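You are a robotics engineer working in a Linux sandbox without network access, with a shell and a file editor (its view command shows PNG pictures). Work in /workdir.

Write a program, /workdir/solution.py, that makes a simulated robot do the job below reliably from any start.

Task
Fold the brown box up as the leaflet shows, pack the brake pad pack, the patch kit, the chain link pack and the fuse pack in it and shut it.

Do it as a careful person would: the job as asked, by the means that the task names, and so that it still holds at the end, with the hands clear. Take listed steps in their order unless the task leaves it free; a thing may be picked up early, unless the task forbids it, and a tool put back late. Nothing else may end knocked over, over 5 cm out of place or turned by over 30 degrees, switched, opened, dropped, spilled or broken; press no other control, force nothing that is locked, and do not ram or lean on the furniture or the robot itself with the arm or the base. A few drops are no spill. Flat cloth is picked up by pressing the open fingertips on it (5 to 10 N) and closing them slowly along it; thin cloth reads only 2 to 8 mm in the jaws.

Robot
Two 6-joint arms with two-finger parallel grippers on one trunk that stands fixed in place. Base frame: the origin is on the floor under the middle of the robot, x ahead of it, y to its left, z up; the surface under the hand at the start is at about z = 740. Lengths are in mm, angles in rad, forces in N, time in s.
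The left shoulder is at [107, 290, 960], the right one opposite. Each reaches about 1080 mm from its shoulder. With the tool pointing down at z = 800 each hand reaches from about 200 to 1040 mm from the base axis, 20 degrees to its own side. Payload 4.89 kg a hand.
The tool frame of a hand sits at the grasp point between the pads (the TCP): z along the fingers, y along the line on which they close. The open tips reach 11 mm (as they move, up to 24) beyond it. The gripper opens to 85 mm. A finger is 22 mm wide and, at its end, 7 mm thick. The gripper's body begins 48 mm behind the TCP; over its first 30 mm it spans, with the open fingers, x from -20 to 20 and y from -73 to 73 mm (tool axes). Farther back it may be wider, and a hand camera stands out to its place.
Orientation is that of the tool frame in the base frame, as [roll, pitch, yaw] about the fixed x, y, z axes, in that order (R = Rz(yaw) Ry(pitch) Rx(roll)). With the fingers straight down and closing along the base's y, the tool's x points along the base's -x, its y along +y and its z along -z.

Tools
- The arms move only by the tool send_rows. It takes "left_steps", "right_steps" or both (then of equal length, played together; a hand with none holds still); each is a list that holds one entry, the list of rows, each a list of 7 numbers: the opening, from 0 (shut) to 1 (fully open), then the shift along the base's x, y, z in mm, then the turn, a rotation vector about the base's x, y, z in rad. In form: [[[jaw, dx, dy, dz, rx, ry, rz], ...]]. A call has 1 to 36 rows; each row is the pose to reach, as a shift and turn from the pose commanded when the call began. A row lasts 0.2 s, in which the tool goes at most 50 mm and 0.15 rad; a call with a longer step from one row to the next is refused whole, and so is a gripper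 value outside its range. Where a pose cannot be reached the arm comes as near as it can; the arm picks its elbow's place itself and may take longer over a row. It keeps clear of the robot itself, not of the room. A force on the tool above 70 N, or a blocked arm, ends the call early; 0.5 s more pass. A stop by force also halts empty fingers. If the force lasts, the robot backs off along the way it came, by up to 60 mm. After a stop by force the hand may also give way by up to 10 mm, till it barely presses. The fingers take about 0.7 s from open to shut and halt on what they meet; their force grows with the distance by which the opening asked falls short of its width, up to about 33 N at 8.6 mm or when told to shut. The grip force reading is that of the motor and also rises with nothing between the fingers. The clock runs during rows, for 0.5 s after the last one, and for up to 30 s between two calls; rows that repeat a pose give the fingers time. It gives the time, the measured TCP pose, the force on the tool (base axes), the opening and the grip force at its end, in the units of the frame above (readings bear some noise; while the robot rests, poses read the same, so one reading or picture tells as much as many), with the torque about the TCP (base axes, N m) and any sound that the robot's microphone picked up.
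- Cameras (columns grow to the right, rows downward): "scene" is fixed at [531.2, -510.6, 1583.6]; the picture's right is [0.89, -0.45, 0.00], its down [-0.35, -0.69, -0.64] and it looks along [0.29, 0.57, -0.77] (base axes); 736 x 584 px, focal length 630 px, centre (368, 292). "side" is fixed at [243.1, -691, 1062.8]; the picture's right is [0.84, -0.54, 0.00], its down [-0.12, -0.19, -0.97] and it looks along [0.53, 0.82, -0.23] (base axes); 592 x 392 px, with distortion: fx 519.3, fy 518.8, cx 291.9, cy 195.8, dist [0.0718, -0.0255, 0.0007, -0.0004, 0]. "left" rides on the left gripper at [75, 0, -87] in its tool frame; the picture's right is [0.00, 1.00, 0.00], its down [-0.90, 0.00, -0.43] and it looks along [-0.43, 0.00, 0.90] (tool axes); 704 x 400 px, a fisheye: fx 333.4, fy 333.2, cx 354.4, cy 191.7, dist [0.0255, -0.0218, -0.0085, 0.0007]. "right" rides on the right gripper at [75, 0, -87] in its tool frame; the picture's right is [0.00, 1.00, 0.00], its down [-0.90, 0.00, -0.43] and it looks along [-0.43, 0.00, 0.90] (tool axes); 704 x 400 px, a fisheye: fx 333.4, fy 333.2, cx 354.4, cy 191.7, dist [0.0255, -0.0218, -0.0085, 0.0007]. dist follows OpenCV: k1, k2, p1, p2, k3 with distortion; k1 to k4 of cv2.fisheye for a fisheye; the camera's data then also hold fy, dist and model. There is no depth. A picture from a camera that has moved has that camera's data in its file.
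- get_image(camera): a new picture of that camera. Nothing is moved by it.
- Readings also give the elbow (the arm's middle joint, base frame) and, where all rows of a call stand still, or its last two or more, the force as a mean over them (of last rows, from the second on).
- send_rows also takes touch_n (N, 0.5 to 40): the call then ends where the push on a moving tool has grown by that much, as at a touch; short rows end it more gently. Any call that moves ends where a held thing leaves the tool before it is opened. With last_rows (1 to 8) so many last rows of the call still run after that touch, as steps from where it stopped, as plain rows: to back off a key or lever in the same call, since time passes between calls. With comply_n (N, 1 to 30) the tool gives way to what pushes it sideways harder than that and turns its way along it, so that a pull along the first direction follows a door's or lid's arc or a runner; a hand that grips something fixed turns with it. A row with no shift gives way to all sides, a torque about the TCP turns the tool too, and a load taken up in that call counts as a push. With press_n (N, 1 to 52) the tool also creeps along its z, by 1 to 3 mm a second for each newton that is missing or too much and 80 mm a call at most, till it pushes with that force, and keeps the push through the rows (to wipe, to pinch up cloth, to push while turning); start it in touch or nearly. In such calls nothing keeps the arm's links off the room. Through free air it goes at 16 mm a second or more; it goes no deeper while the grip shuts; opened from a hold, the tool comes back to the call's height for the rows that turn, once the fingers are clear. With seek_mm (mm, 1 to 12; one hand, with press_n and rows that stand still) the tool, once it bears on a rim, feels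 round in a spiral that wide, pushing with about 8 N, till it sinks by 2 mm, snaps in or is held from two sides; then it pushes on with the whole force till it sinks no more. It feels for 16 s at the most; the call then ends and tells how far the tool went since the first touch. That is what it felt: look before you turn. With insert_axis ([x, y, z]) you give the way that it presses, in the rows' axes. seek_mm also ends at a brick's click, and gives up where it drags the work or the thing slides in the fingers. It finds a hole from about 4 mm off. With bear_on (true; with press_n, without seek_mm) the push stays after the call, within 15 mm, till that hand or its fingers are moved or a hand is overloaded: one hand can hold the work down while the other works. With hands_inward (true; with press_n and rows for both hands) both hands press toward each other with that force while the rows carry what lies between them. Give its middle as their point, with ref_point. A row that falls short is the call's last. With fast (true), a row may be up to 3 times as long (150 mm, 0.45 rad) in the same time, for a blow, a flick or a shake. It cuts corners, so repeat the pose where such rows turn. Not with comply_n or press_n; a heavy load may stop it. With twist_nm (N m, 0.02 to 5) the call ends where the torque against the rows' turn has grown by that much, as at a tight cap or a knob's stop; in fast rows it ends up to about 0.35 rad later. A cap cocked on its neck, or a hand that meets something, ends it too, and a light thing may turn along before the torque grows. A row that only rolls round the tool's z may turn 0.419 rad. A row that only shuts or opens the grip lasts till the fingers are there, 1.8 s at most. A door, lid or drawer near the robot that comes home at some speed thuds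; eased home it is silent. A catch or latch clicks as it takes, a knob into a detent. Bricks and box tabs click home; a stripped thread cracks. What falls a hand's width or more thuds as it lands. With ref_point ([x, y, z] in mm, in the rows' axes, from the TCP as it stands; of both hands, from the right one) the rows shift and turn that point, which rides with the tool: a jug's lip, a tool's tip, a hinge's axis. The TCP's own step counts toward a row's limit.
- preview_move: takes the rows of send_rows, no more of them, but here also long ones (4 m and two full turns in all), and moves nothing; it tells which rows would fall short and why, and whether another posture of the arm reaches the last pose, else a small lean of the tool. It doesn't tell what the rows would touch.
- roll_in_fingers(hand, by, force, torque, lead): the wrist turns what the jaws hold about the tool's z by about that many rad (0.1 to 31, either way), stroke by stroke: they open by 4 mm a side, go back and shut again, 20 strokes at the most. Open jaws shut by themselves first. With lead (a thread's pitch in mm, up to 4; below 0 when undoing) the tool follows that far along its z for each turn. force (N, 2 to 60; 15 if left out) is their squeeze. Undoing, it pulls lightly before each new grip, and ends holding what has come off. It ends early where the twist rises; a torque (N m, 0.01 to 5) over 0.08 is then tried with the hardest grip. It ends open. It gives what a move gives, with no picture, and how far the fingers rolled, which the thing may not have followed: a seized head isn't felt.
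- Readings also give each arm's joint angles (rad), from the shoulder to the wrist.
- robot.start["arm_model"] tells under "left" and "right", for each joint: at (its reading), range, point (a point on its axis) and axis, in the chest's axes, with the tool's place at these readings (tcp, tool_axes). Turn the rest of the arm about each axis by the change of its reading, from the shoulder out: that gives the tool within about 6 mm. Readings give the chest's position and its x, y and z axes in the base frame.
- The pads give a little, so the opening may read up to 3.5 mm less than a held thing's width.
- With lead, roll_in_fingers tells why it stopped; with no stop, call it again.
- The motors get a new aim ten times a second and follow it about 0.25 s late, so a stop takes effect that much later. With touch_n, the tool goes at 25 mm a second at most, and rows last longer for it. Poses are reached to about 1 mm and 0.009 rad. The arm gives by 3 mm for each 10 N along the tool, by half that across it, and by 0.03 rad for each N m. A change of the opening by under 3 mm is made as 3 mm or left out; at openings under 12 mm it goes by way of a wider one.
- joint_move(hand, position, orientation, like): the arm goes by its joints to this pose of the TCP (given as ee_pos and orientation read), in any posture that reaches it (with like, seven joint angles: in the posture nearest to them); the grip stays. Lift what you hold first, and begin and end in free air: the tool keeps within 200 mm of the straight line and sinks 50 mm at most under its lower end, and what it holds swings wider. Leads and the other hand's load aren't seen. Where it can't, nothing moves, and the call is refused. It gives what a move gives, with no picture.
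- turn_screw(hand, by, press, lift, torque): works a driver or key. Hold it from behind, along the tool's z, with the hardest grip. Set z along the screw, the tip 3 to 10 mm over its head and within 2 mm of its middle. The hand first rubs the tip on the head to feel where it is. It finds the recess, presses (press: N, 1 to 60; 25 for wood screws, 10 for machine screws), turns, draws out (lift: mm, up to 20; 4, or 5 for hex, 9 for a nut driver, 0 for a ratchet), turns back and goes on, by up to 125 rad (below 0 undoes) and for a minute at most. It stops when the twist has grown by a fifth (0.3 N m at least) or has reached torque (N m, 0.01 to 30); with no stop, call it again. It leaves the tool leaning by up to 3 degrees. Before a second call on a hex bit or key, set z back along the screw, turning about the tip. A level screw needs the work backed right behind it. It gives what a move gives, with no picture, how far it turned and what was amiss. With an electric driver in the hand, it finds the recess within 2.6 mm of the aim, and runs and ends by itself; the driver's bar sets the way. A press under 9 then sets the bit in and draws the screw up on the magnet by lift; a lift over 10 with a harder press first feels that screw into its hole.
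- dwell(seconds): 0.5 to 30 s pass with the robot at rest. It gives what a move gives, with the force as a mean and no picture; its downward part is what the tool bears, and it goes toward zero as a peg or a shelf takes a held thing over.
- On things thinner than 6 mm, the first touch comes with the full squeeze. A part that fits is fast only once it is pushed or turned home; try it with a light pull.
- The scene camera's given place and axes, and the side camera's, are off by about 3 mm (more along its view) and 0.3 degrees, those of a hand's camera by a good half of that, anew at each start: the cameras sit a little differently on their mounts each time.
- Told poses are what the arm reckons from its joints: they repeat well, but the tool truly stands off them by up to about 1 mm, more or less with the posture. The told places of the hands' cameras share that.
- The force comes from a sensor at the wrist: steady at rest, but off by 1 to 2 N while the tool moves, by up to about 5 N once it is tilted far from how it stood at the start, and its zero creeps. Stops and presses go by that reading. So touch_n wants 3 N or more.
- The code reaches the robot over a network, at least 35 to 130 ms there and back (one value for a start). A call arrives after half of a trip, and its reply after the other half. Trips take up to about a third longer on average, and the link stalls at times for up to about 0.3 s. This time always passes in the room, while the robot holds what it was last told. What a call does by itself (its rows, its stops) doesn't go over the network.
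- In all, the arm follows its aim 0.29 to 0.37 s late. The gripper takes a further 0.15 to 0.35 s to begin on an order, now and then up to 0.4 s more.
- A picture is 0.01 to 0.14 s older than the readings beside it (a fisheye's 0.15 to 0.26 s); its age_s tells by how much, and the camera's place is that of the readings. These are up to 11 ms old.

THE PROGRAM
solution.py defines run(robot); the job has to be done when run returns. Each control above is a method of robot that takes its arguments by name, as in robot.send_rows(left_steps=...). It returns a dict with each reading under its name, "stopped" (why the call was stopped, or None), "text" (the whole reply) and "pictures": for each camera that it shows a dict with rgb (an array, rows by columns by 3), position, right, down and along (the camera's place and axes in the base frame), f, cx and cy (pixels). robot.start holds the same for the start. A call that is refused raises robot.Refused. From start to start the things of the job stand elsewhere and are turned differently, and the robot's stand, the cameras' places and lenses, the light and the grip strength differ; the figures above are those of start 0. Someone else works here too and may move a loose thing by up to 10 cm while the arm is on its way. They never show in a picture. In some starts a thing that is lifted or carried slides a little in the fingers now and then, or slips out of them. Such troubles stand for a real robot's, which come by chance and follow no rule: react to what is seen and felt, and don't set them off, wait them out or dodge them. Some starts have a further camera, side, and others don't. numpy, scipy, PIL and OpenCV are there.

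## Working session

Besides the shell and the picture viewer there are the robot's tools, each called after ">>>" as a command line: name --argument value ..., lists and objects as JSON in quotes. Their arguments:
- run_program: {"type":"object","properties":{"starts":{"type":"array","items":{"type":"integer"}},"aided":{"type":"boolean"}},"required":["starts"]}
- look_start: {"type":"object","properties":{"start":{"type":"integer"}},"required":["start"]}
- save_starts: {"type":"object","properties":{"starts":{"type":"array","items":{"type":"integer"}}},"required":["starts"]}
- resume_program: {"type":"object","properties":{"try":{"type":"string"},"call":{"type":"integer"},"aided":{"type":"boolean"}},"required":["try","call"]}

Start 0 reads:
t: 0.0
left_ee_pos: [393.9, 398.8, 1079.7]
left_orientation: [3.141, 0.0, -3.142]
left_force: [0.0, 0.0, 0.0]
left_wrist_torque: [0.0, 0.0, 0.0]
left_opening: 85.3
left_grip_force: 0.0
left_joint angles: [-0.349, -0.45, 0.0, 2.075, 1.625, 1.571, -0.349]
left_elbow: [-110.9, 349.8, 1343.0]
right_ee_pos: [554.8, -82.6, 1033.4]
right_orientation: [-3.142, 0.001, -3.141]
right_force: [0.0, 0.0, 0.0]
right_wrist_torque: [0.0, 0.0, 0.0]
right_opening: 85.3
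right_grip_force: 0.1
right_joint angles: [0.372, 0.246, 0.0, 1.574, 1.822, 1.571, 0.372]
right_elbow: [154.0, -376.0, 1372.0]
chest position: [0.0, -0.1, 960.0]
chest axes: [[1.0, 0.0, 0.0], [0.0, 1.0, 0.0], [0.0, 0.0, 1.0]]
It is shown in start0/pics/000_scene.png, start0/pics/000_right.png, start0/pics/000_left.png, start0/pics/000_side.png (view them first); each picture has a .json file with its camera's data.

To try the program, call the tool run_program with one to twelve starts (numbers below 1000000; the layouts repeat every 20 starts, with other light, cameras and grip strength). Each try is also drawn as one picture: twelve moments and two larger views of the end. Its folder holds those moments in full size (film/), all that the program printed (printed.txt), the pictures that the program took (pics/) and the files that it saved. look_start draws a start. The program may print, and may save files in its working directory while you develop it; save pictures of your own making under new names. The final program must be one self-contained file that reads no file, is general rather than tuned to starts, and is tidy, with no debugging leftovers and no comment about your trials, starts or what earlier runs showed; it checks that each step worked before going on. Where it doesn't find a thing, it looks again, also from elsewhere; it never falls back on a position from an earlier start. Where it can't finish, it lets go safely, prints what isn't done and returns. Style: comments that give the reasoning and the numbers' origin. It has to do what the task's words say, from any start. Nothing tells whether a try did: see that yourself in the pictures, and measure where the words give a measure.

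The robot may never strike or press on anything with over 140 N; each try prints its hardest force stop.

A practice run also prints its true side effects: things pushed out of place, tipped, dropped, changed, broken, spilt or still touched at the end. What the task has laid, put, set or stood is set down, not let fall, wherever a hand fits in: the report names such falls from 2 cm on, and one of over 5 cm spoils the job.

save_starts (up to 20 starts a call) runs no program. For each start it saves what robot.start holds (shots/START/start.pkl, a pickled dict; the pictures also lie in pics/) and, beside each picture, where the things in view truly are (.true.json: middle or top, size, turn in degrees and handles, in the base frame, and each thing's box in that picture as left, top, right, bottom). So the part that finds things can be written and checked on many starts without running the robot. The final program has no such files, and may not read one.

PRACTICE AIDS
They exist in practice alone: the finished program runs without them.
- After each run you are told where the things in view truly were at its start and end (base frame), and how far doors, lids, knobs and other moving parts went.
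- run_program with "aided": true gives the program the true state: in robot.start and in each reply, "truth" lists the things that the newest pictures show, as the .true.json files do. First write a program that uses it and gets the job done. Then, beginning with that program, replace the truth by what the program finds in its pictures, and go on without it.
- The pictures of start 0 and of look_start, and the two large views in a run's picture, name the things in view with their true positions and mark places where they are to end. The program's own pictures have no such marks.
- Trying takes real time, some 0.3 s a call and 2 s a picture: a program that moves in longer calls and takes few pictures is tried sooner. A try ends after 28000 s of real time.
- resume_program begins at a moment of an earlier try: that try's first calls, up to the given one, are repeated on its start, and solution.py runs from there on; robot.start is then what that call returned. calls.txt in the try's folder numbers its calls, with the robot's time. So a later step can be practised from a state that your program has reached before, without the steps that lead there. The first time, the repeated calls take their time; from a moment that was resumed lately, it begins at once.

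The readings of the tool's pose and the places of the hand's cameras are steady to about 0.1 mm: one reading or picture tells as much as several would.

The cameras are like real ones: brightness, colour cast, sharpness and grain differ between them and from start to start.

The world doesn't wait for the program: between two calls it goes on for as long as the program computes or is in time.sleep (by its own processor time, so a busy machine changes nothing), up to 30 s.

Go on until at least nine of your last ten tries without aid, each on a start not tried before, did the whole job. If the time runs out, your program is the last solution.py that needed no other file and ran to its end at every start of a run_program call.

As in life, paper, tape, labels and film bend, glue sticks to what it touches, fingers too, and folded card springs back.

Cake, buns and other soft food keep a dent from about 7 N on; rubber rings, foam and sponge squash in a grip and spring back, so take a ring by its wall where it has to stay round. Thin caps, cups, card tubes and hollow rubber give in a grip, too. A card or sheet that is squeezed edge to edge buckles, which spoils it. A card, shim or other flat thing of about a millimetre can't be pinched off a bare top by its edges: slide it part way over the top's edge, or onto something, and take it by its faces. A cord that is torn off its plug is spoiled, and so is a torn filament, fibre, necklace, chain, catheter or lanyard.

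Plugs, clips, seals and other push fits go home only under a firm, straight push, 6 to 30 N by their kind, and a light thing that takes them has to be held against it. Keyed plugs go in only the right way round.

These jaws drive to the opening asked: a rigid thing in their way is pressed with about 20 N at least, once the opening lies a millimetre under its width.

```bash
cd /workdir; ls -laR . | head -60; cat start0/pics/*.json; nproc; free -g; python3 -c "import cv2, scipy, numpy; print(cv2.__version__, scipy.__version__, numpy.__version__)"
```

```text
.:
total 16
drwxr-xr-x  4 agent agent 4096 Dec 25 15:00 .
drwxr-xr-x 22 root  root  4096 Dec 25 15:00 ..
drwxr-xr-x  2 agent agent 4096 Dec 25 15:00 pics
drwxr-xr-x  3 agent agent 4096 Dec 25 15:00 start0

./pics:
total 8
drwxr-xr-x 2 agent agent 4096 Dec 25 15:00 .
drwxr-xr-x 4 agent agent 4096 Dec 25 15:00 ..

./start0:
total 12
drwxr-xr-x 3 agent agent 4096 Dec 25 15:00 .
drwxr-xr-x 4 agent agent 4096 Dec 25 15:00 ..
drwxr-xr-x 2 agent agent 4096 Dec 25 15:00 pics

./start0/pics:
total 1748
drwxr-xr-x 2 agent agent   4096 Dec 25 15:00 .
drwxr-xr-x 3 agent agent   4096 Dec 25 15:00 ..
-rw-r--r-- 1 agent agent    271 Jan  1  1970 000_left.json
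-rw-r--r-- 1 agent agent 372984 Jan  1  1970 000_left.png
-rw-r--r-- 1 agent agent    267 Jan  1  1970 000_right.json
-rw-r--r-- 1 agent agent 358422 Jan  1  1970 000_right.png
-rw-r--r-- 1 agent agent    197 Jan  1  1970 000_scene.json
-rw-r--r-- 1 agent agent 665215 Jan  1  1970 000_scene.png
-rw-r--r-- 1 agent agent    276 Jan  1  1970 000_side.json
-rw-r--r-- 1 agent agent 356520 Jan  1  1970 000_side.png
{"position": [318.9, 399.8, 1166.6], "right": [0.0001, 1.0, -0.0017], "down": [0.9032, 0.0006, 0.4292], "along": [0.4292, -0.0016, -0.9032], "f": 333.4, "cx": 354.4, "cy": 191.7, "fy": 333.2, "dist": [0.0255, -0.0218, -0.0085, 0.0007], "model": "fisheye", "age_s": 0.238}{"position": [479.6, -83.3, 1120.3], "right": [0.0003, 1.0, -0.0005], "down": [0.903, -0.0, 0.4298], "along": [0.4298, -0.0005, -0.903], "f": 333.4, "cx": 354.4, "cy": 191.7, "fy": 333.2, "dist": [0.0255, -0.0218, -0.0085, 0.0007], "model": "fisheye", "age_s": 0.152}{"position": [531.2, -510.6, 1583.6], "right": [0.8916, -0.4528, 0.0], "down": [-0.3497, -0.6888, -0.6351], "along": [0.2875, 0.5662, -0.7725], "f": 630.1, "cx": 368.0, "cy": 292.0, "age_s": 0.087}{"position": [243.1, -691.0, 1062.8], "right": [0.8414, -0.5404, 0.0], "down": [-0.1231, -0.1917, -0.9737], "along": [0.5262, 0.8193, -0.2279], "f": 519.3, "cx": 291.9, "cy": 195.8, "fy": 518.8, "dist": [0.0718, -0.0255, 0.0007, -0.0004, 0], "model": "radial", "age_s": 0.098}2
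               total        used        free      shared  buff/cache   available
Mem:               3           0           3           0           0           3
Swap:              0           0           0
4.12.0 1.16.1 2.3.5
```

View /workdir/start0/pics/000_scene.png

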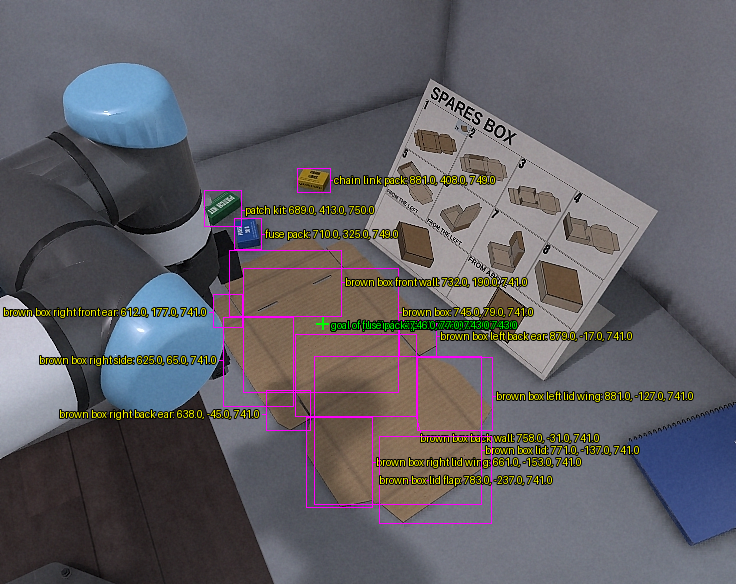

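View /workdir/start0/pics/000_right.png

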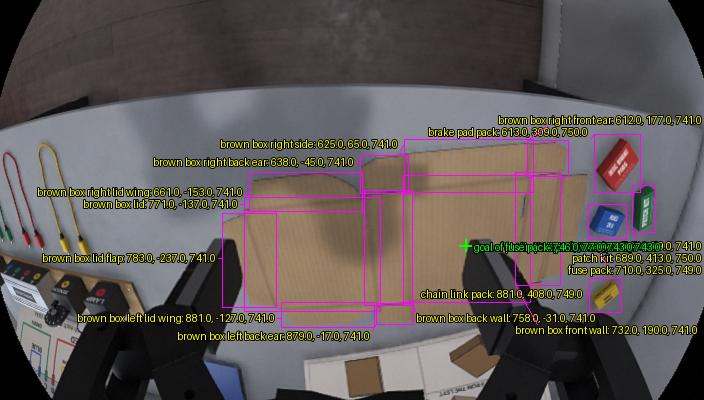

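View /workdir/start0/pics/000_left.png

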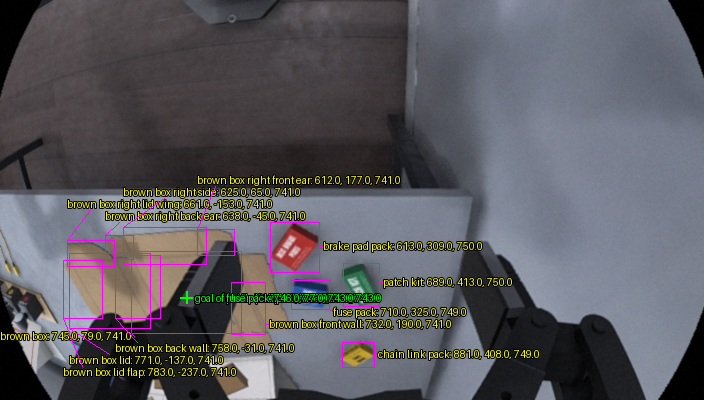

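View /workdir/start0/pics/000_side.png

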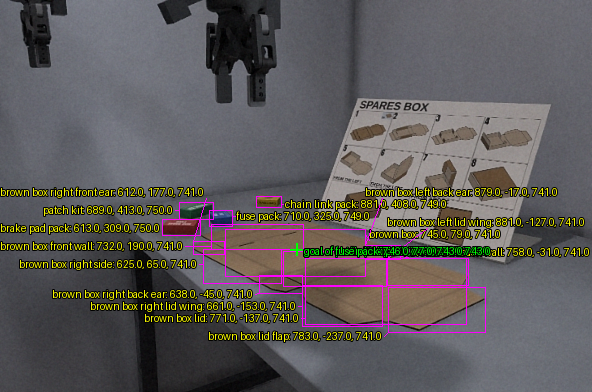

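>>> save_starts --starts '[0,1,2,3,4,5,6,7,8,9,10,11,12,13,14,15,16,17,18,19]'

```text
shots/0: start.pkl, pics/000_scene.true.json, pics/000_right.true.json, pics/000_left.true.json, pics/000_side.true.json
shots/1: start.pkl, pics/000_scene.true.json, pics/000_right.true.json, pics/000_left.true.json, pics/000_side.true.json
shots/2: start.pkl, pics/000_scene.true.json, pics/000_right.true.json, pics/000_left.true.json, pics/000_side.true.json
shots/3: start.pkl, pics/000_scene.true.json, pics/000_right.true.json, pics/000_left.true.json, pics/000_side.true.json
shots/4: start.pkl, pics/000_scene.true.json, pics/000_right.true.json, pics/000_left.true.json, pics/000_side.true.json
shots/5: start.pkl, pics/000_scene.true.json, pics/000_right.true.json, pics/000_left.true.json, pics/000_side.true.json
shots/6: start.pkl, pics/000_scene.true.json, pics/000_right.true.json, pics/000_left.true.json, pics/000_side.true.json
shots/7: start.pkl, pics/000_scene.true.json, pics/000_right.true.json, pics/000_left.true.json, pics/000_side.true.json
shots/8: start.pkl, pics/000_scene.true.json, pics/000_right.true.json, pics/000_left.true.json, pics/000_side.true.json
shots/9: start.pkl, pics/000_scene.true.json, pics/000_right.true.json, pics/000_left.true.json, pics/000_side.true.json
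shots/10: start.pkl, pics/000_scene.true.json, pics/000_right.true.json, pics/000_left.true.json, pics/000_side.true.json
shots/11: start.pkl, pics/000_scene.true.json, pics/000_right.true.json, pics/000_left.true.json, pics/000_side.true.json
shots/12: start.pkl, pics/000_scene.true.json, pics/000_right.true.json, pics/000_left.true.json, pics/000_side.true.json
shots/13: start.pkl, pics/000_scene.true.json, pics/000_right.true.json, pics/000_left.true.json, pics/000_side.true.json
shots/14: start.pkl, pics/000_scene.true.json, pics/000_right.true.json, pics/000_left.true.json, pics/000_side.true.json
shots/15: start.pkl, pics/000_scene.true.json, pics/000_right.true.json, pics/000_left.true.json, pics/000_side.true.json
shots/16: start.pkl, pics/000_scene.true.json, pics/000_right.true.json, pics/000_left.true.json, pics/000_side.true.json
shots/17: start.pkl, pics/000_scene.true.json, pics/000_right.true.json, pics/000_left.true.json, pics/000_side.true.json
shots/18: start.pkl, pics/000_scene.true.json, pics/000_right.true.json, pics/000_left.true.json, pics/000_side.true.json
shots/19: start.pkl, pics/000_scene.true.json, pics/000_right.true.json, pics/000_left.true.json, pics/000_side.true.json
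```

```bash
cd /workdir; ls shots/0 shots/0/pics; cat shots/0/pics/000_scene.true.json; echo; python3 -c "
import pickle
s=pickle.load(open('shots/0/start.pkl','rb'))
for k,v in s.items():
    if k=='pictures':
        for c,p in v.items(): print(c,{kk:(vv if kk!='rgb' else vv.shape) for kk,vv in p.items()})
    else: print(k,v)
"
```

```text
shots/0:
pics
start.pkl

shots/0/pics:
000_left.json
000_left.png
000_left.true.json
000_right.json
000_right.png
000_right.true.json
000_scene.json
000_scene.png
000_scene.true.json
000_side.json
000_side.png
000_side.true.json
{"time_s": 0.0, "things": [{"name": "brown box", "centre": [745.0, 79.0, 741.0], "size": [193.0, 173.0, 3.0], "yaw": -173.0, "tilt": 0, "foot_top_z": [740.0, 743.0], "box": [243, 268, 398, 392]}, {"name": "brake pad pack", "centre": [613.0, 309.0, 750.0], "size": [66.0, 46.0, 20.0], "yaw": 145.0, "tilt": 0, "foot_top_z": [740.0, 760.0]}, {"name": "brown box inside", "top": [746.0, 77.0, 743.0], "size": [166.0, 136.0], "yaw": -173.0}, {"name": "patch kit", "centre": [689.0, 413.0, 750.0], "size": [72.0, 36.0, 21.0], "yaw": -157.0, "tilt": 0, "foot_top_z": [740.0, 761.0], "box": [204, 190, 241, 226]}, {"name": "chain link pack", "centre": [881.0, 408.0, 749.0], "size": [54.0, 38.0, 18.0], "yaw": -44.0, "tilt": 0, "foot_top_z": [740.0, 758.0], "box": [297, 168, 330, 192]}, {"name": "fuse pack", "centre": [710.0, 325.0, 749.0], "size": [56.0, 40.0, 19.0], "yaw": 78.0, "tilt": 0, "foot_top_z": [740.0, 759.0], "box": [234, 218, 261, 249]}, {"name": "brown box right back ear", "centre": [638.0, -45.0, 741.0], "handles": [[645.0, -65.0, 741.0]], "moves": "turns", "axis": [-0.99, -0.12, 0.0], "pivot": [634.0, -18.0, 741.0], "now": 0.0, "shut_open": [90.0, 0.0], "box": [266, 390, 310, 430]}, {"name": "brown box right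 lid wing", "centre": [661.0, -153.0, 741.0], "handles": [[648.0, -166.0, 741.0]], "moves": "turns", "axis": [-0.12, 0.99, 0.0], "pivot": [680.0, -147.0, 741.0], "now": 0.0, "shut_open": [90.0, 0.0], "box": [306, 417, 372, 507]}, {"name": "brown box right side", "centre": [625.0, 65.0, 741.0], "moves": "turns", "axis": [-0.12, 0.99, 0.0], "pivot": [650.0, 68.0, 741.0], "now": 0.0, "shut_open": [90.0, 0.0], "box": [223, 317, 293, 406]}, {"name": "brown box back wall", "centre": [758.0, -31.0, 741.0], "moves": "turns", "axis": [-0.99, -0.12, 0.0], "pivot": [756.0, -7.0, 741.0], "now": -0.0, "shut_open": [90.0, 0.0], "box": [295, 334, 416, 416]}, {"name": "brown box lid", "centre": [771.0, -137.0, 741.0], "moves": "turns", "axis": [-0.99, -0.12, 0.0], "pivot": [761.0, -56.0, 741.0], "now": 0.0, "shut_open": [90.0, 0.0], "box": [314, 356, 481, 504]}, {"name": "brown box right front ear", "centre": [612.0, 177.0, 741.0], "handles": [[614.0, 200.0, 741.0]], "moves": "turns", "axis": [0.99, 0.12, 0.0], "pivot": [615.0, 148.0, 741.0], "now": -0.0, "shut_open": [90.0, 0.0], "box": [213, 294, 242, 327]}, {"name": "brown box lid flap", "centre": [783.0, -237.0, 741.0], "handles": [[784.0, -250.0, 741.0]], "moves": "turns", "axis": [-0.99, -0.12, 0.0], "pivot": [780.0, -217.0, 741.0], "now": 0.0, "shut_open": [90.0, 0.0], "box": [379, 436, 491, 523]}, {"name": "brown box front wall", "centre": [732.0, 190.0, 741.0], "moves": "turns", "axis": [0.99, 0.12, 0.0], "pivot": [735.0, 165.0, 741.0], "now": -0.0, "shut_open": [90.0, 0.0], "box": [229, 250, 341, 316]}, {"name": "brown box left lid wing", "centre": [881.0, -127.0, 741.0], "handles": [[897.0, -136.0, 741.0]], "moves": "turns", "axis": [0.12, -0.99, 0.0], "pivot": [862.0, -126.0, 741.0], "now": 0.0, "shut_open": [90.0, 0.0], "box":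 [417, 357, 492, 430]}, {"name": "brown box left back ear", "centre": [879.0, -17.0, 741.0], "handles": [[871.0, -39.0, 741.0]], "moves": "turns", "axis": [-0.99, -0.12, 0.0], "pivot": [876.0, 11.0, 741.0], "now": 0.0, "shut_open": [90.0, 0.0], "box": [399, 320, 436, 356]}]}
stopped None
text t: 0.0
left_ee_pos: [393.9, 398.8, 1079.7]
left_orientation: [3.141, 0.0, -3.142]
left_force: [0.0, 0.0, 0.0]
left_wrist_torque: [0.0, 0.0, 0.0]
left_opening: 85.3
left_grip_force: 0.0
left_joint angles: [-0.349, -0.45, 0.0, 2.075, 1.625, 1.571, -0.349]
left_elbow: [-110.9, 349.8, 1343.0]
right_ee_pos: [554.8, -82.6, 1033.4]
right_orientation: [-3.142, 0.001, -3.141]
right_force: [0.0, 0.0, 0.0]
right_wrist_torque: [0.0, 0.0, 0.0]
right_opening: 85.3
right_grip_force: 0.1
right_joint angles: [0.372, 0.246, 0.0, 1.574, 1.822, 1.571, 0.372]
right_elbow: [154.0, -376.0, 1372.0]
chest position: [0.0, -0.1, 960.0]
chest axes: [[1.0, 0.0, 0.0], [0.0, 1.0, 0.0], [0.0, 0.0, 1.0]]
t 0.0
left_ee_pos [393.9, 398.8, 1079.7]
left_orientation [3.141, 0.0, -3.142]
left_force [0.0, 0.0, 0.0]
left_wrist_torque [0.0, 0.0, 0.0]
left_opening 85.3
left_grip_force 0.0
left_joint angles [-0.349, -0.45, 0.0, 2.075, 1.625, 1.571, -0.349]
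left_elbow [-110.9, 349.8, 1343.0]
right_ee_pos [554.8, -82.6, 1033.4]
right_orientation [-3.142, 0.001, -3.141]
right_force [0.0, 0.0, 0.0]
right_wrist_torque [0.0, 0.0, 0.0]
right_opening 85.3
right_grip_force 0.1
right_joint angles [0.372, 0.246, 0.0, 1.574, 1.822, 1.571, 0.372]
right_elbow [154.0, -376.0, 1372.0]
chest position [0.0, -0.1, 960.0]
chest axes [[1.0, 0.0, 0.0], [0.0, 1.0, 0.0], [0.0, 0.0, 1.0]]
scene {'position': array([ 531.2, -510.6, 1583.6]), 'right': array([ 0.8916, -0.4528,  0.    ]), 'down': array([-0.3497, -0.6888, -0.6351]), 'along': array([ 0.2875,  0.5662, -0.7725]), 'f': 630.1, 'cx': 368.0, 'cy': 292.0, 'age_s': 0.087, 'rgb': (584, 736, 3)}
right {'position': array([ 479.6,  -83.3, 1120.3]), 'right': array([ 3.e-04,  1.e+00, -5.e-04]), 'down': array([ 0.903 , -0.    ,  0.4298]), 'along': array([ 4.298e-01, -5.000e-04, -9.030e-01]), 'f': 333.4, 'cx': 354.4, 'cy': 191.7, 'fy': 333.2, 'dist': array([ 0.0255, -0.0218, -0.0085,  0.0007]), 'model': 'fisheye', 'age_s': 0.152, 'rgb': (400, 704, 3)}
left {'position': array([ 318.9,  399.8, 1166.6]), 'right': array([ 1.0e-04,  1.0e+00, -1.7e-03]), 'down': array([9.032e-01, 6.000e-04, 4.292e-01]), 'along': array([ 0.4292, -0.0016, -0.9032]), 'f': 333.4, 'cx': 354.4, 'cy': 191.7, 'fy': 333.2, 'dist': array([ 0.0255, -0.0218, -0.0085,  0.0007]), 'model': 'fisheye', 'age_s': 0.238, 'rgb': (400, 704, 3)}
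side {'position': array([ 243.1, -691. , 1062.8]), 'right': array([ 0.8414, -0.5404,  0.    ]), 'down': array([-0.1231, -0.1917, -0.9737]), 'along': array([ 0.5262,  0.8193, -0.2279]), 'f': 519.3, 'cx': 291.9, 'cy': 195.8, 'fy': 518.8, 'dist': array([ 0.0718, -0.0255,  0.0007, -0.0004,  0.    ]), 'model': 'radial', 'age_s': 0.098, 'rgb': (392, 592, 3)}
arm_model {'left': {'at': [-0.34889, -0.45029, 0.0, 2.0745, 1.62438, 1.57045, -0.34889], 'range': [[-2.96706, 2.96706], [-1.65806, 1.95477], [0.0, 0.0], [0.03491, 2.86234], [-1.15192, 4.76475], [-2.96706, 2.96706], [-3.05433, 3.05433]], 'point': [[60.0, 420.0, 0.0], [107.2, 290.3, 0.0], [107.2, 290.3, 0.0], [-111.4, 350.2, 382.7], [256.5, 484.0, 361.7], [299.9, 364.7, 361.7], [393.9, 398.8, 261.7]], 'axis': [[0.0, 0.0, -1.0], [-0.3418, 0.9398, 0.0], [0.0, 0.0, 0.0], [-0.3418, 0.9398, 0.0], [0.3418, -0.9398, 0.0], [0.9398, 0.3418, 0.0001], [-0.0002, 0.0003, 1.0]], 'slides': [False, False, False, False, False, False, False], 'tcp': [393.9, 398.8, 119.7], 'tool_axes': [[-1.0, 0.0, -0.0002], [0.0, 1.0, -0.0003], [0.0002, -0.0003, -1.0]]}, 'right': {'at': [0.37245, 0.24592, 0.0, 1.57446, 1.82177, 1.57027, 0.37228], 'range': [[-2.96706, 2.96706], [-1.65806, 1.95477], [0.0, 0.0], [0.03491, 2.86234], [-1.15192, 4.76475], [-2.96706, 2.96706], [-3.05433, 3.05433]], 'point': [[60.0, -420.0, 0.0], [9.8, -291.5, 0.0], [9.8, -291.5, 0.0], [153.8, -375.8, 412.2], [507.6, -237.6, 315.4], [461.4, -119.3, 315.4], [554.6, -82.8, 215.5]], 'axis': [[0.0, 0.0, 1.0], [-0.3639, 0.9314, 0.0], [0.0, 0.0, 0.0], [-0.3639, 0.9314, 0.0], [0.3639, -0.9314, 0.0], [-0.9314, -0.3639, -0.0012], [0.001, 0.0009, -1.0]], 'slides': [False, False, False, False, False, False, False], 'tcp': [554.8, -82.7, 73.4], 'tool_axes': [[-1.0, -0.0002, -0.001], [-0.0002, 1.0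, 0.0009], [0.001, 0.0009, -1.0]]}}
```

```bash
cd /workdir; mkdir -p v; python3 -c "
from PIL import Image
import numpy as np
for j,rng in enumerate([range(0,6),range(6,12),range(12,18),range(18,20)]):
    W=Image.new('RGB',(736*3,584*2))
    for i,s in enumerate(rng):
        W.paste(Image.open(f'shots/{s}/pics/000_scene.png'),((i%3)*736,(i//3)*584))
    W.save(f'v/scenes{j}.png')
im=Image.open('shots/0/pics/000_scene.png').crop((360,70,670,390)).resize((1240,1280),Image.LANCZOS).save('v/leaf.png')
"
```

```text
(no output)
```

View /workdir/v/scenes0.png

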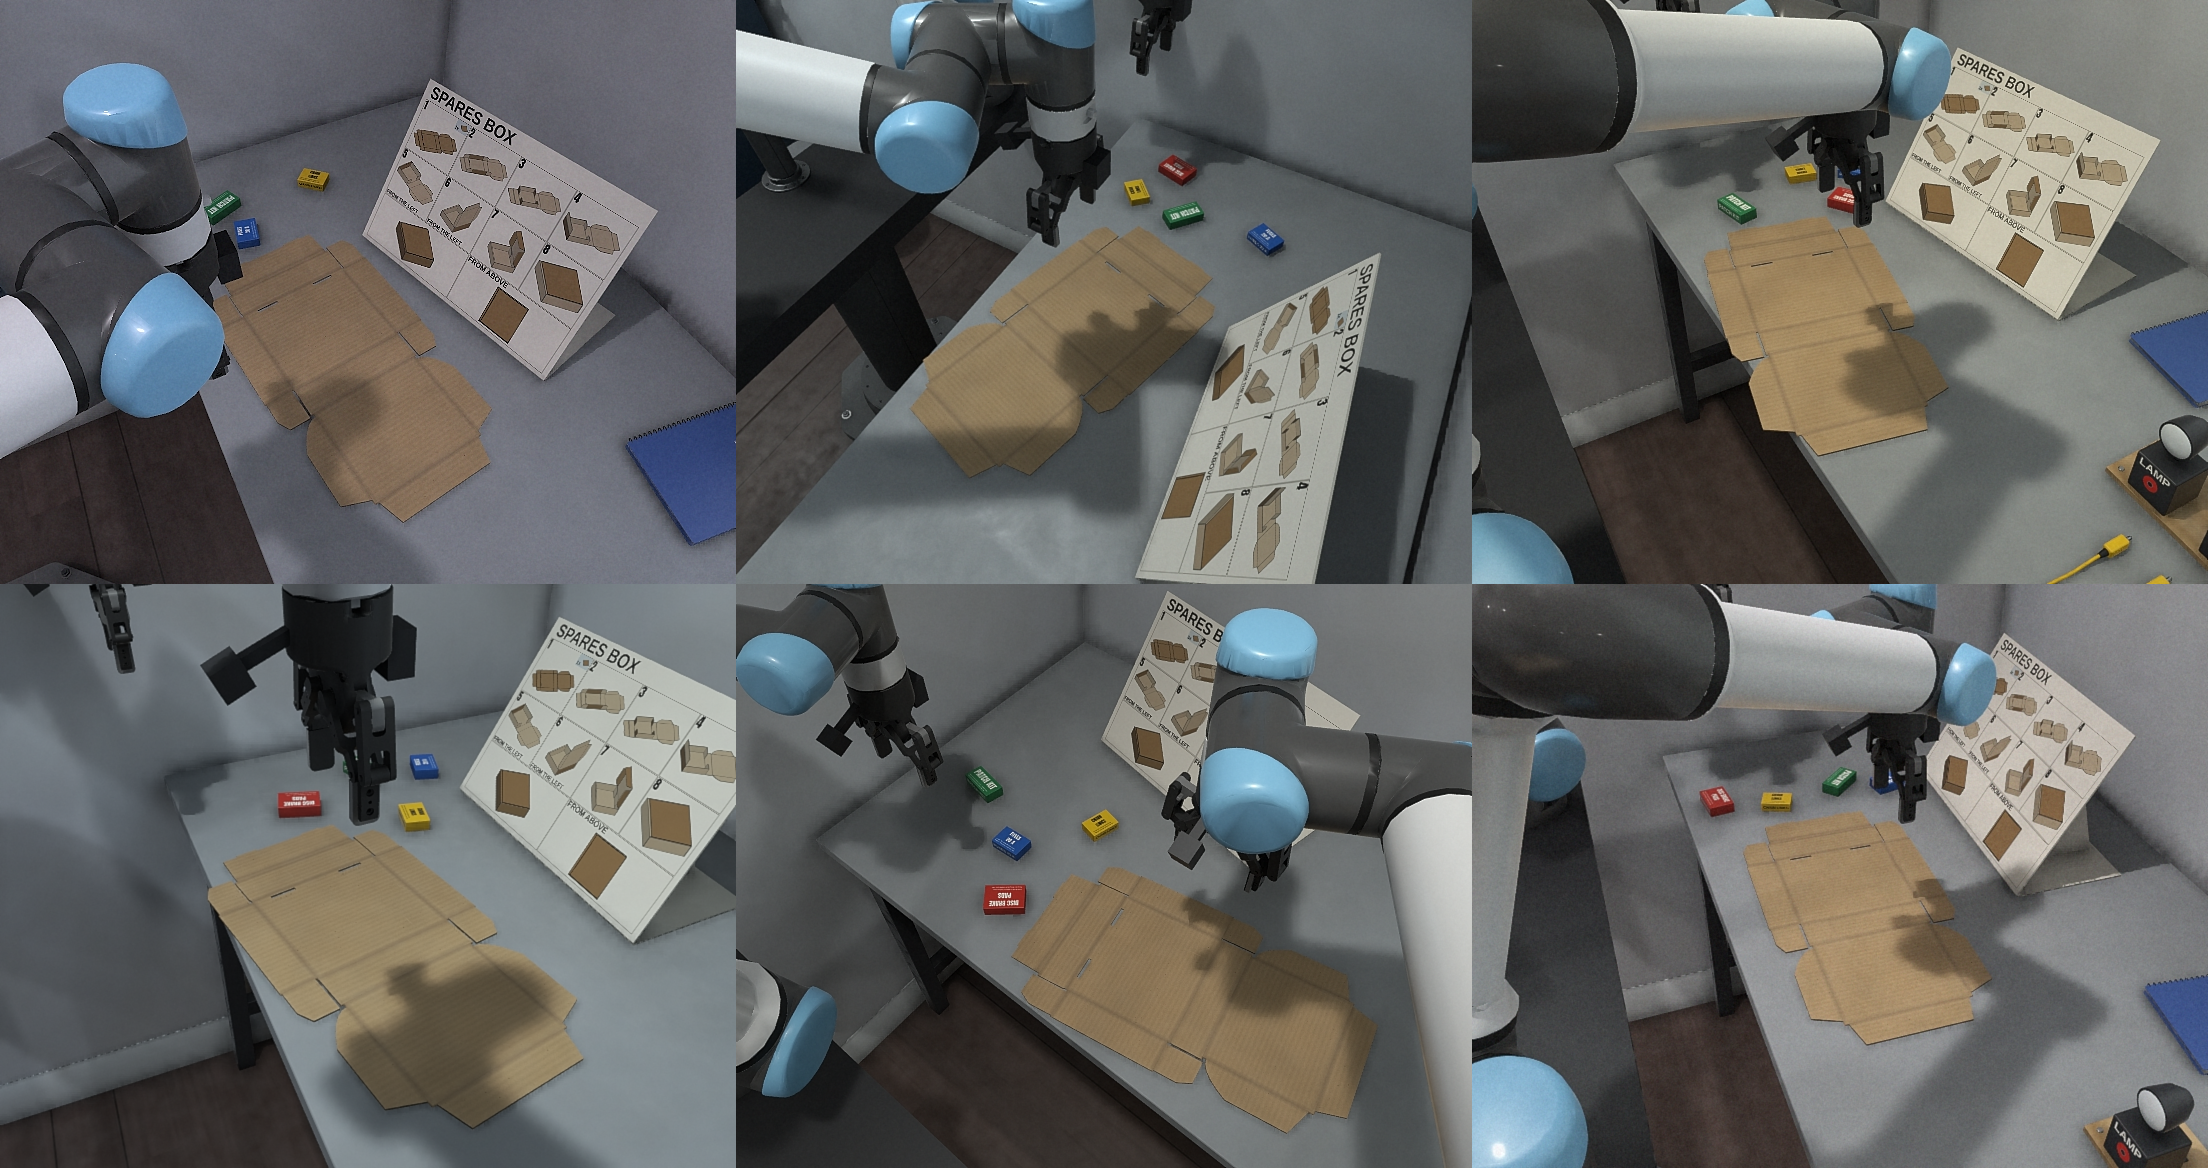

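View /workdir/v/leaf.png

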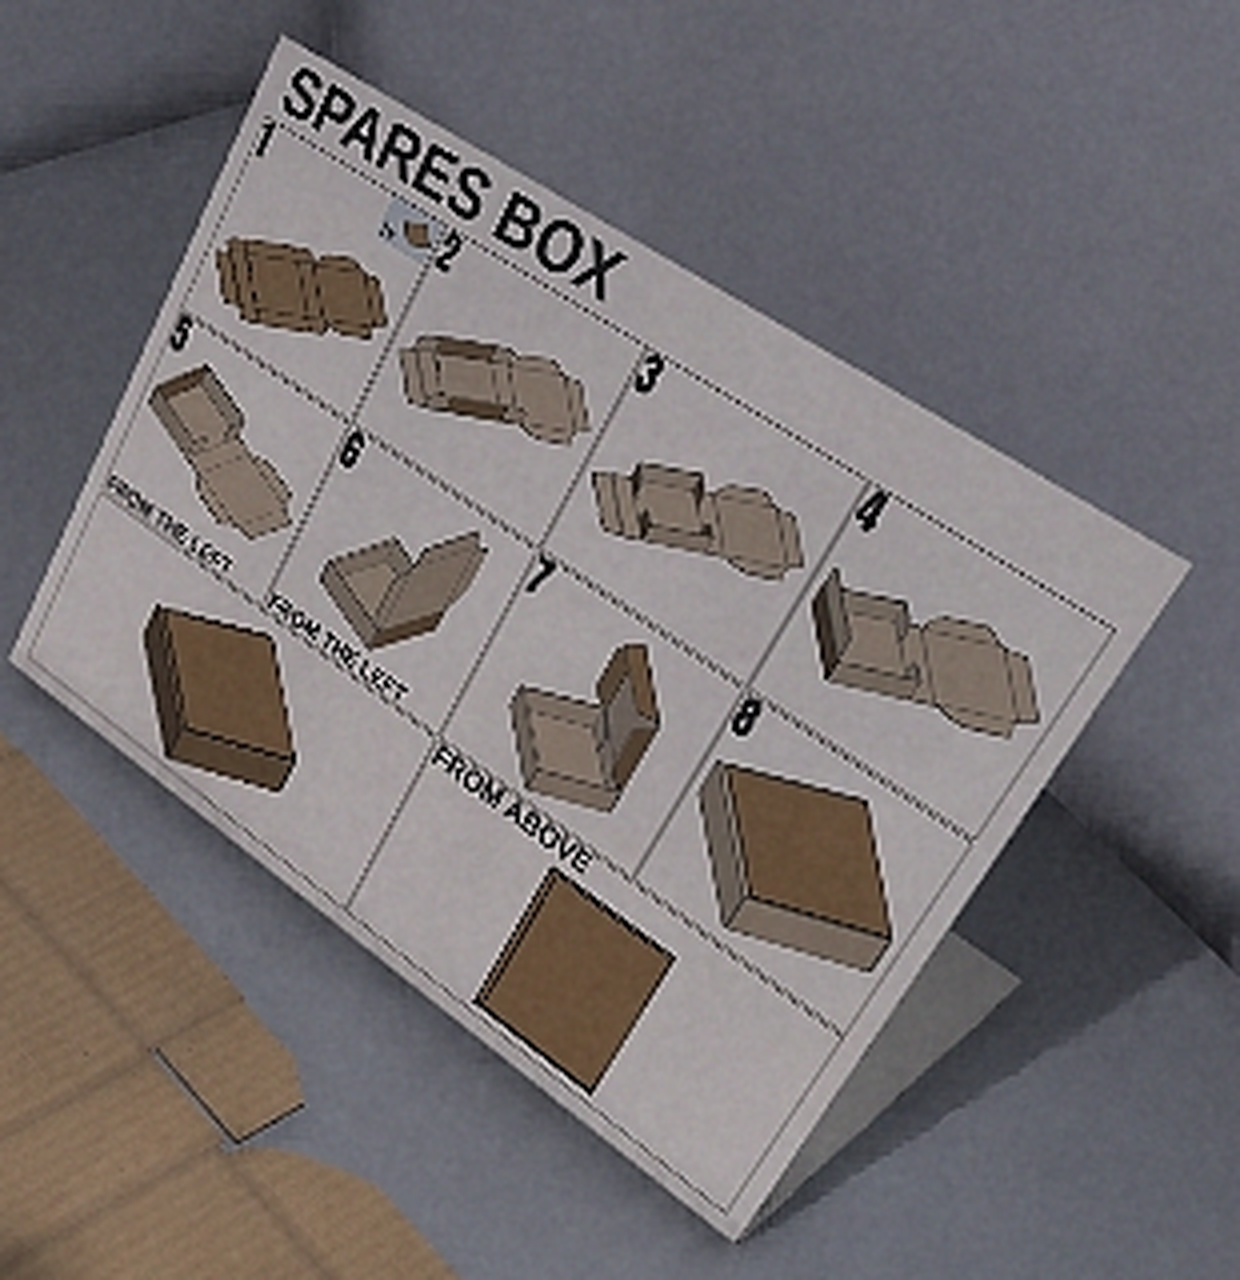

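```bash
cd /workdir; cat > tr.py <<'E'
import json,glob,pickle,numpy as np
def truth(s):
    d={}
    for f in sorted(glob.glob(f'shots/{s}/pics/*.true.json')):
        for t in json.load(open(f))['things']:
            d.setdefault(t['name'],t)
    return d
def start(s): return pickle.load(open(f'shots/{s}/start.pkl','rb'))
E
python3 -c "
from tr import *
names=set()
for s in range(20):
    d=truth(s); st=start(s)
    names|=set(d)
    b=d['brown box']
    print(s,b['centre'],b['size'],b['yaw'],d.get('brown box inside',{}).get('size'),list(st['pictures']),np.round(st['pictures']['scene']['position']),st['chest position'],st['left_ee_pos'],st['right_ee_pos'])
    for n in ['brake pad pack','patch kit','chain link pack','fuse pack']:
        if n in d: print('     ',n,d[n]['centre'],d[n]['size'],d[n]['yaw'])
print(names)
"
```

```text
0 [745.0, 79.0, 741.0] [193.0, 173.0, 3.0] -173.0 [166.0, 136.0] ['scene', 'right', 'left', 'side'] [ 531. -511. 1584.] [0.0, -0.1, 960.0] [393.9, 398.8, 1079.7] [554.8, -82.6, 1033.4]
      brake pad pack [613.0, 309.0, 750.0] [66.0, 46.0, 20.0] 145.0
      patch kit [689.0, 413.0, 750.0] [72.0, 36.0, 21.0] -157.0
      chain link pack [881.0, 408.0, 749.0] [54.0, 38.0, 18.0] -44.0
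      fuse pack [710.0, 325.0, 749.0] [56.0, 40.0, 19.0] 78.0
1 [581.0, 67.0, 741.0] [193.0, 173.0, 3.0] 165.0 [166.0, 136.0] ['scene', 'right', 'left', 'side'] [ 872. -428. 1554.] [0.0, 0.2, 960.1] [472.3, 441.8, 988.7] [560.4, 18.6, 1001.6]
      brake pad pack [541.0, 448.0, 750.0] [66.0, 46.0, 20.0] 165.0
      patch kit [608.0, 334.0, 750.0] [72.0, 36.0, 21.0] -129.0
      chain link pack [499.0, 347.0, 749.0] [54.0, 38.0, 18.0] 135.0
      fuse pack [768.0, 355.0, 749.0] [56.0, 40.0, 19.0] -25.0
2 [582.0, 84.0, 741.0] [193.0, 173.0, 3.0] 168.0 [166.0, 136.0] ['scene', 'right', 'left', 'side'] [ 125. -830. 1556.] [-0.1, 0.0, 960.0] [527.9, 394.2, 1048.9] [553.4, -90.2, 1013.7]
      brake pad pack [767.0, 265.0, 750.0] [66.0, 46.0, 20.0] 125.0
      patch kit [575.0, 341.0, 750.0] [72.0, 36.0, 21.0] -77.0
      chain link pack [735.0, 397.0, 749.0] [54.0, 38.0, 18.0] 168.0
      fuse pack [831.0, 356.0, 749.0] [56.0, 40.0, 19.0] -44.0
3 [681.0, 115.0, 741.0] [193.0, 173.0, 3.0] -170.0 [166.0, 136.0] ['scene', 'right', 'left', 'side'] [ 406. -573. 1350.] [0.2, -0.1, 959.8] [486.9, 425.3, 1010.1] [591.5, -96.2, 1064.7]
      brake pad pack [707.0, 381.0, 750.0] [66.0, 46.0, 20.0] 162.0
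      patch kit [843.0, 440.0, 750.0] [72.0, 36.0, 21.0] -76.0
      chain link pack [857.0, 278.0, 749.0] [54.0, 38.0, 18.0] -103.0
      fuse pack [945.0, 416.0, 749.0] [56.0, 40.0, 19.0] 73.0
4 [545.0, 73.0, 741.0] [193.0, 173.0, 3.0] -171.0 [166.0, 136.0] ['scene', 'right', 'left', 'side'] [ 124. -178. 1645.] [-0.0, -0.0, 959.8] [468.4, 446.4, 1000.0] [560.8, 3.1, 1045.5]
      brake pad pack [493.0, 322.0, 750.0] [66.0, 46.0, 20.0] 130.0
      patch kit [657.0, 532.0, 750.0] [72.0, 36.0, 21.0] -102.0
      chain link pack [714.0, 300.0, 749.0] [54.0, 38.0, 18.0] -15.0
      fuse pack [586.0, 395.0, 749.0] [56.0, 40.0, 19.0] -88.0
5 [540.0, 109.0, 741.0] [193.0, 173.0, 3.0] 177.0 [166.0, 136.0] ['scene', 'right', 'left', 'side'] [ 179. -863. 1549.] [-0.0, 0.1, 959.6] [429.2, 420.1, 1057.8] [559.9, -22.7, 975.7]
      brake pad pack [394.0, 404.0, 750.0] [66.0, 46.0, 20.0] -84.0
      patch kit [632.0, 394.0, 750.0] [72.0, 36.0, 21.0] -139.0
      chain link pack [499.0, 366.0, 749.0] [54.0, 38.0, 18.0] -22.0
      fuse pack [719.0, 363.0, 749.0] [56.0, 40.0, 19.0] -169.0
6 [582.0, 141.0, 741.0] [193.0, 173.0, 3.0] 180.0 [166.0, 136.0] ['scene', 'right', 'left', 'side'] [ 488. -512. 1463.] [-0.2, 0.0, 960.0] [448.0, 567.9, 979.8] [555.6, 80.4, 1034.6]
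      brake pad pack [694.0, 430.0, 750.0] [66.0, 46.0, 20.0] 64.0
      patch kit [573.0, 593.0, 750.0] [72.0, 36.0, 21.0] 42.0
      chain link pack [566.0, 372.0, 749.0] [54.0, 38.0, 18.0] -77.0
      fuse pack [800.0, 381.0, 749.0] [56.0, 40.0, 19.0] 117.0
7 [446.0, 136.0, 741.0] [193.0, 173.0, 3.0] 179.0 [166.0, 136.0] ['scene', 'right', 'left', 'side'] [ 147. -506. 1328.] [-0.1, 0.1, 960.0] [374.6, 525.0, 1047.6] [559.6, 22.6, 1079.3]
      brake pad pack [382.0, 441.0, 750.0] [66.0, 46.0, 20.0] -110.0
      patch kit [653.0, 438.0, 750.0] [72.0, 36.0, 21.0] 33.0
      chain link pack [517.0, 451.0, 749.0] [54.0, 38.0, 18.0] 148.0
      fuse pack [755.0, 360.0, 749.0] [56.0, 40.0, 19.0] 72.0
8 [801.0, 115.0, 741.0] [193.0, 173.0, 3.0] -174.0 [166.0, 136.0] ['scene', 'right', 'left', 'side'] [ 652. -385. 1629.] [0.2, 0.1, 960.0] [532.9, 476.6, 1053.1] [558.2, -52.2, 1027.1]
      brake pad pack [711.0, 415.0, 750.0] [66.0, 46.0, 20.0] 95.0
      patch kit [939.0, 471.0, 750.0] [72.0, 36.0, 21.0] 60.0
      chain link pack [612.0, 412.0, 749.0] [54.0, 38.0, 18.0] 175.0
      fuse pack [920.0, 368.0, 749.0] [56.0, 40.0, 19.0] -77.0
9 [571.0, 4.0, 741.0] [193.0, 173.0, 3.0] 151.0 [166.0, 136.0] ['scene', 'right', 'left', 'side'] [ 982. -675. 1909.] [-0.0, -0.1, 959.9] [382.2, 410.4, 1076.5] [559.8, -24.9, 995.1]
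      brake pad pack [590.0, 470.0, 750.0] [66.0, 46.0, 20.0] -106.0
      patch kit [624.0, 299.0, 750.0] [72.0, 36.0, 21.0] 78.0
      chain link pack [522.0, 309.0, 749.0] [54.0, 38.0, 18.0] 179.0
      fuse pack [726.0, 228.0, 749.0] [56.0, 40.0, 19.0] -175.0
10 [509.0, 112.0, 741.0] [193.0, 173.0, 3.0] 173.0 [166.0, 136.0] ['scene', 'right', 'left', 'side'] [ 282. -894. 1576.] [0.1, 0.1, 960.0] [367.0, 494.6, 1042.3] [559.8, 30.6, 987.8]
      brake pad pack [646.0, 541.0, 750.0] [66.0, 46.0, 20.0] 66.0
      patch kit [546.0, 561.0, 750.0] [72.0, 36.0, 21.0] -87.0
      chain link pack [536.0, 370.0, 749.0] [54.0, 38.0, 18.0] -28.0
      fuse pack [710.0, 368.0, 749.0] [56.0, 40.0, 19.0] -66.0
11 [707.0, 91.0, 741.0] [193.0, 173.0, 3.0] 169.0 [166.0, 136.0] ['scene', 'right', 'left', 'side'] [ 544. -836. 1674.] [-0.1, 0.1, 959.9] [578.2, 472.8, 1010.8] [603.7, -35.2, 973.3]
      brake pad pack [604.0, 331.0, 750.0] [66.0, 46.0, 20.0] 23.0
      patch kit [725.0, 444.0, 750.0] [72.0, 36.0, 21.0] -148.0
      chain link pack [881.0, 292.0, 749.0] [54.0, 38.0, 18.0] 160.0
      fuse pack [864.0, 432.0, 749.0] [56.0, 40.0, 19.0] 27.0
12 [724.0, 109.0, 741.0] [193.0, 173.0, 3.0] 168.0 [166.0, 136.0] ['scene', 'right', 'left', 'side'] [ 986. -346. 1564.] [0.1, 0.2, 960.0] [409.9, 436.3, 983.8] [652.0, -54.0, 994.0]
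      brake pad pack [497.0, 430.0, 750.0] [66.0, 46.0, 20.0] -164.0
      patch kit [646.0, 383.0, 750.0] [72.0, 36.0, 21.0] 173.0
      chain link pack [633.0, 472.0, 749.0] [54.0, 38.0, 18.0] 7.0
      fuse pack [862.0, 346.0, 749.0] [56.0, 40.0, 19.0] 166.0
13 [708.0, 9.0, 741.0] [193.0, 173.0, 3.0] -167.0 [166.0, 136.0] ['scene', 'right', 'left', 'side'] [ 582. -561. 1611.] [-0.0, 0.0, 959.8] [436.6, 352.0, 1052.3] [560.1, -23.7, 1030.2]
      brake pad pack [882.0, 452.0, 750.0] [66.0, 46.0, 20.0] -125.0
      patch kit [644.0, 388.0, 750.0] [72.0, 36.0, 21.0] 120.0
      chain link pack [832.0, 255.0, 749.0] [54.0, 38.0, 18.0] 155.0
      fuse pack [872.0, 352.0, 749.0] [56.0, 40.0, 19.0] 10.0
14 [586.0, 60.0, 741.0] [193.0, 173.0, 3.0] -152.0 [166.0, 136.0] ['scene', 'right', 'left', 'side'] [ 138. -539. 1340.] [0.0, -0.0, 959.9] [501.2, 408.6, 1001.1] [560.1, 25.1, 1030.7]
      brake pad pack [664.0, 297.0, 750.0] [66.0, 46.0, 20.0] 52.0
      patch kit [579.0, 386.0, 750.0] [72.0, 36.0, 21.0] 7.0
      chain link pack [685.0, 429.0, 749.0] [54.0, 38.0, 18.0] -162.0
      fuse pack [835.0, 205.0, 749.0] [56.0, 40.0, 19.0] -54.0
15 [672.0, 13.0, 741.0] [193.0, 173.0, 3.0] 180.0 [166.0, 136.0] ['scene', 'right', 'left', 'side'] [  85. -875. 1562.] [-0.1, -0.0, 960.0] [629.7, 424.1, 1050.5] [557.0, -64.3, 1067.8]
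      brake pad pack [756.0, 452.0, 750.0] [66.0, 46.0, 20.0] 90.0
      patch kit [567.0, 288.0, 750.0] [72.0, 36.0, 21.0] 100.0
      chain link pack [874.0, 301.0, 749.0] [54.0, 38.0, 18.0] 110.0
      fuse pack [681.0, 366.0, 749.0] [56.0, 40.0, 19.0] -150.0
16 [499.0, 146.0, 741.0] [193.0, 173.0, 3.0] -177.0 [166.0, 136.0] ['scene', 'right', 'left', 'side'] [ 389. -516. 1458.] [-0.0, 0.2, 960.0] [515.4, 584.2, 1017.1] [466.3, 86.3, 1070.6]
      brake pad pack [451.0, 460.0, 750.0] [66.0, 46.0, 20.0] 62.0
      patch kit [699.0, 341.0, 750.0] [72.0, 36.0, 21.0] 71.0
      chain link pack [758.0, 544.0, 749.0] [54.0, 38.0, 18.0] 118.0
      fuse pack [552.0, 547.0, 749.0] [56.0, 40.0, 19.0] 1.0
17 [709.0, 34.0, 741.0] [193.0, 173.0, 3.0] -161.0 [166.0, 136.0] ['scene', 'right', 'left', 'side'] [ 887. -497. 1626.] [-0.1, 0.0, 960.1] [460.2, 320.7, 1077.4] [559.4, -35.6, 1023.9]
      brake pad pack [884.0, 374.0, 750.0] [66.0, 46.0, 20.0] 38.0
      patch kit [645.0, 424.0, 750.0] [72.0, 36.0, 21.0] 78.0
      chain link pack [765.0, 309.0, 749.0] [54.0, 38.0, 18.0] 79.0
      fuse pack [852.0, 239.0, 749.0] [56.0, 40.0, 19.0] 95.0
18 [593.0, 42.0, 741.0] [193.0, 173.0, 3.0] -173.0 [166.0, 136.0] ['scene', 'right', 'left', 'side'] [ 852. -628. 1439.] [0.1, -0.0, 960.1] [468.8, 410.7, 1030.8] [560.9, 6.3, 1000.5]
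      brake pad pack [515.0, 318.0, 750.0] [66.0, 46.0, 20.0] -161.0
      patch kit [741.0, 426.0, 750.0] [72.0, 36.0, 21.0] 168.0
      chain link pack [602.0, 293.0, 749.0] [54.0, 38.0, 18.0] 171.0
      fuse pack [562.0, 399.0, 749.0] [56.0, 40.0, 19.0] -14.0
19 [484.0, 29.0, 741.0] [193.0, 173.0, 3.0] -144.0 [166.0, 136.0] ['scene', 'right', 'left', 'side'] [ 672. -611. 1523.] [0.2, 0.1, 959.9] [390.0, 402.7, 1072.4] [560.6, 27.3, 1046.2]
      brake pad pack [406.0, 308.0, 750.0] [66.0, 46.0, 20.0] -26.0
      patch kit [569.0, 318.0, 750.0] [72.0, 36.0, 21.0] 33.0
      chain link pack [576.0, 397.0, 749.0] [54.0, 38.0, 18.0] -172.0
      fuse pack [716.0, 310.0, 749.0] [56.0, 40.0, 19.0] -85.0
{'box leaflet', 'brown box left front ear', 'brown box lid', 'chain link pack', 'brown box right lid wing', 'brown box', 'patch kit', 'brown box right back ear', 'brown box back wall', 'brown box inner wall', 'brown box right side', 'brown box lid flap', 'brown box left side', 'brown box left lid wing', 'brown box right front ear', 'brown box wall top', 'brown box inside', 'fuse pack', 'brake pad pack', 'brown box front wall', 'brown box left back ear'}
```

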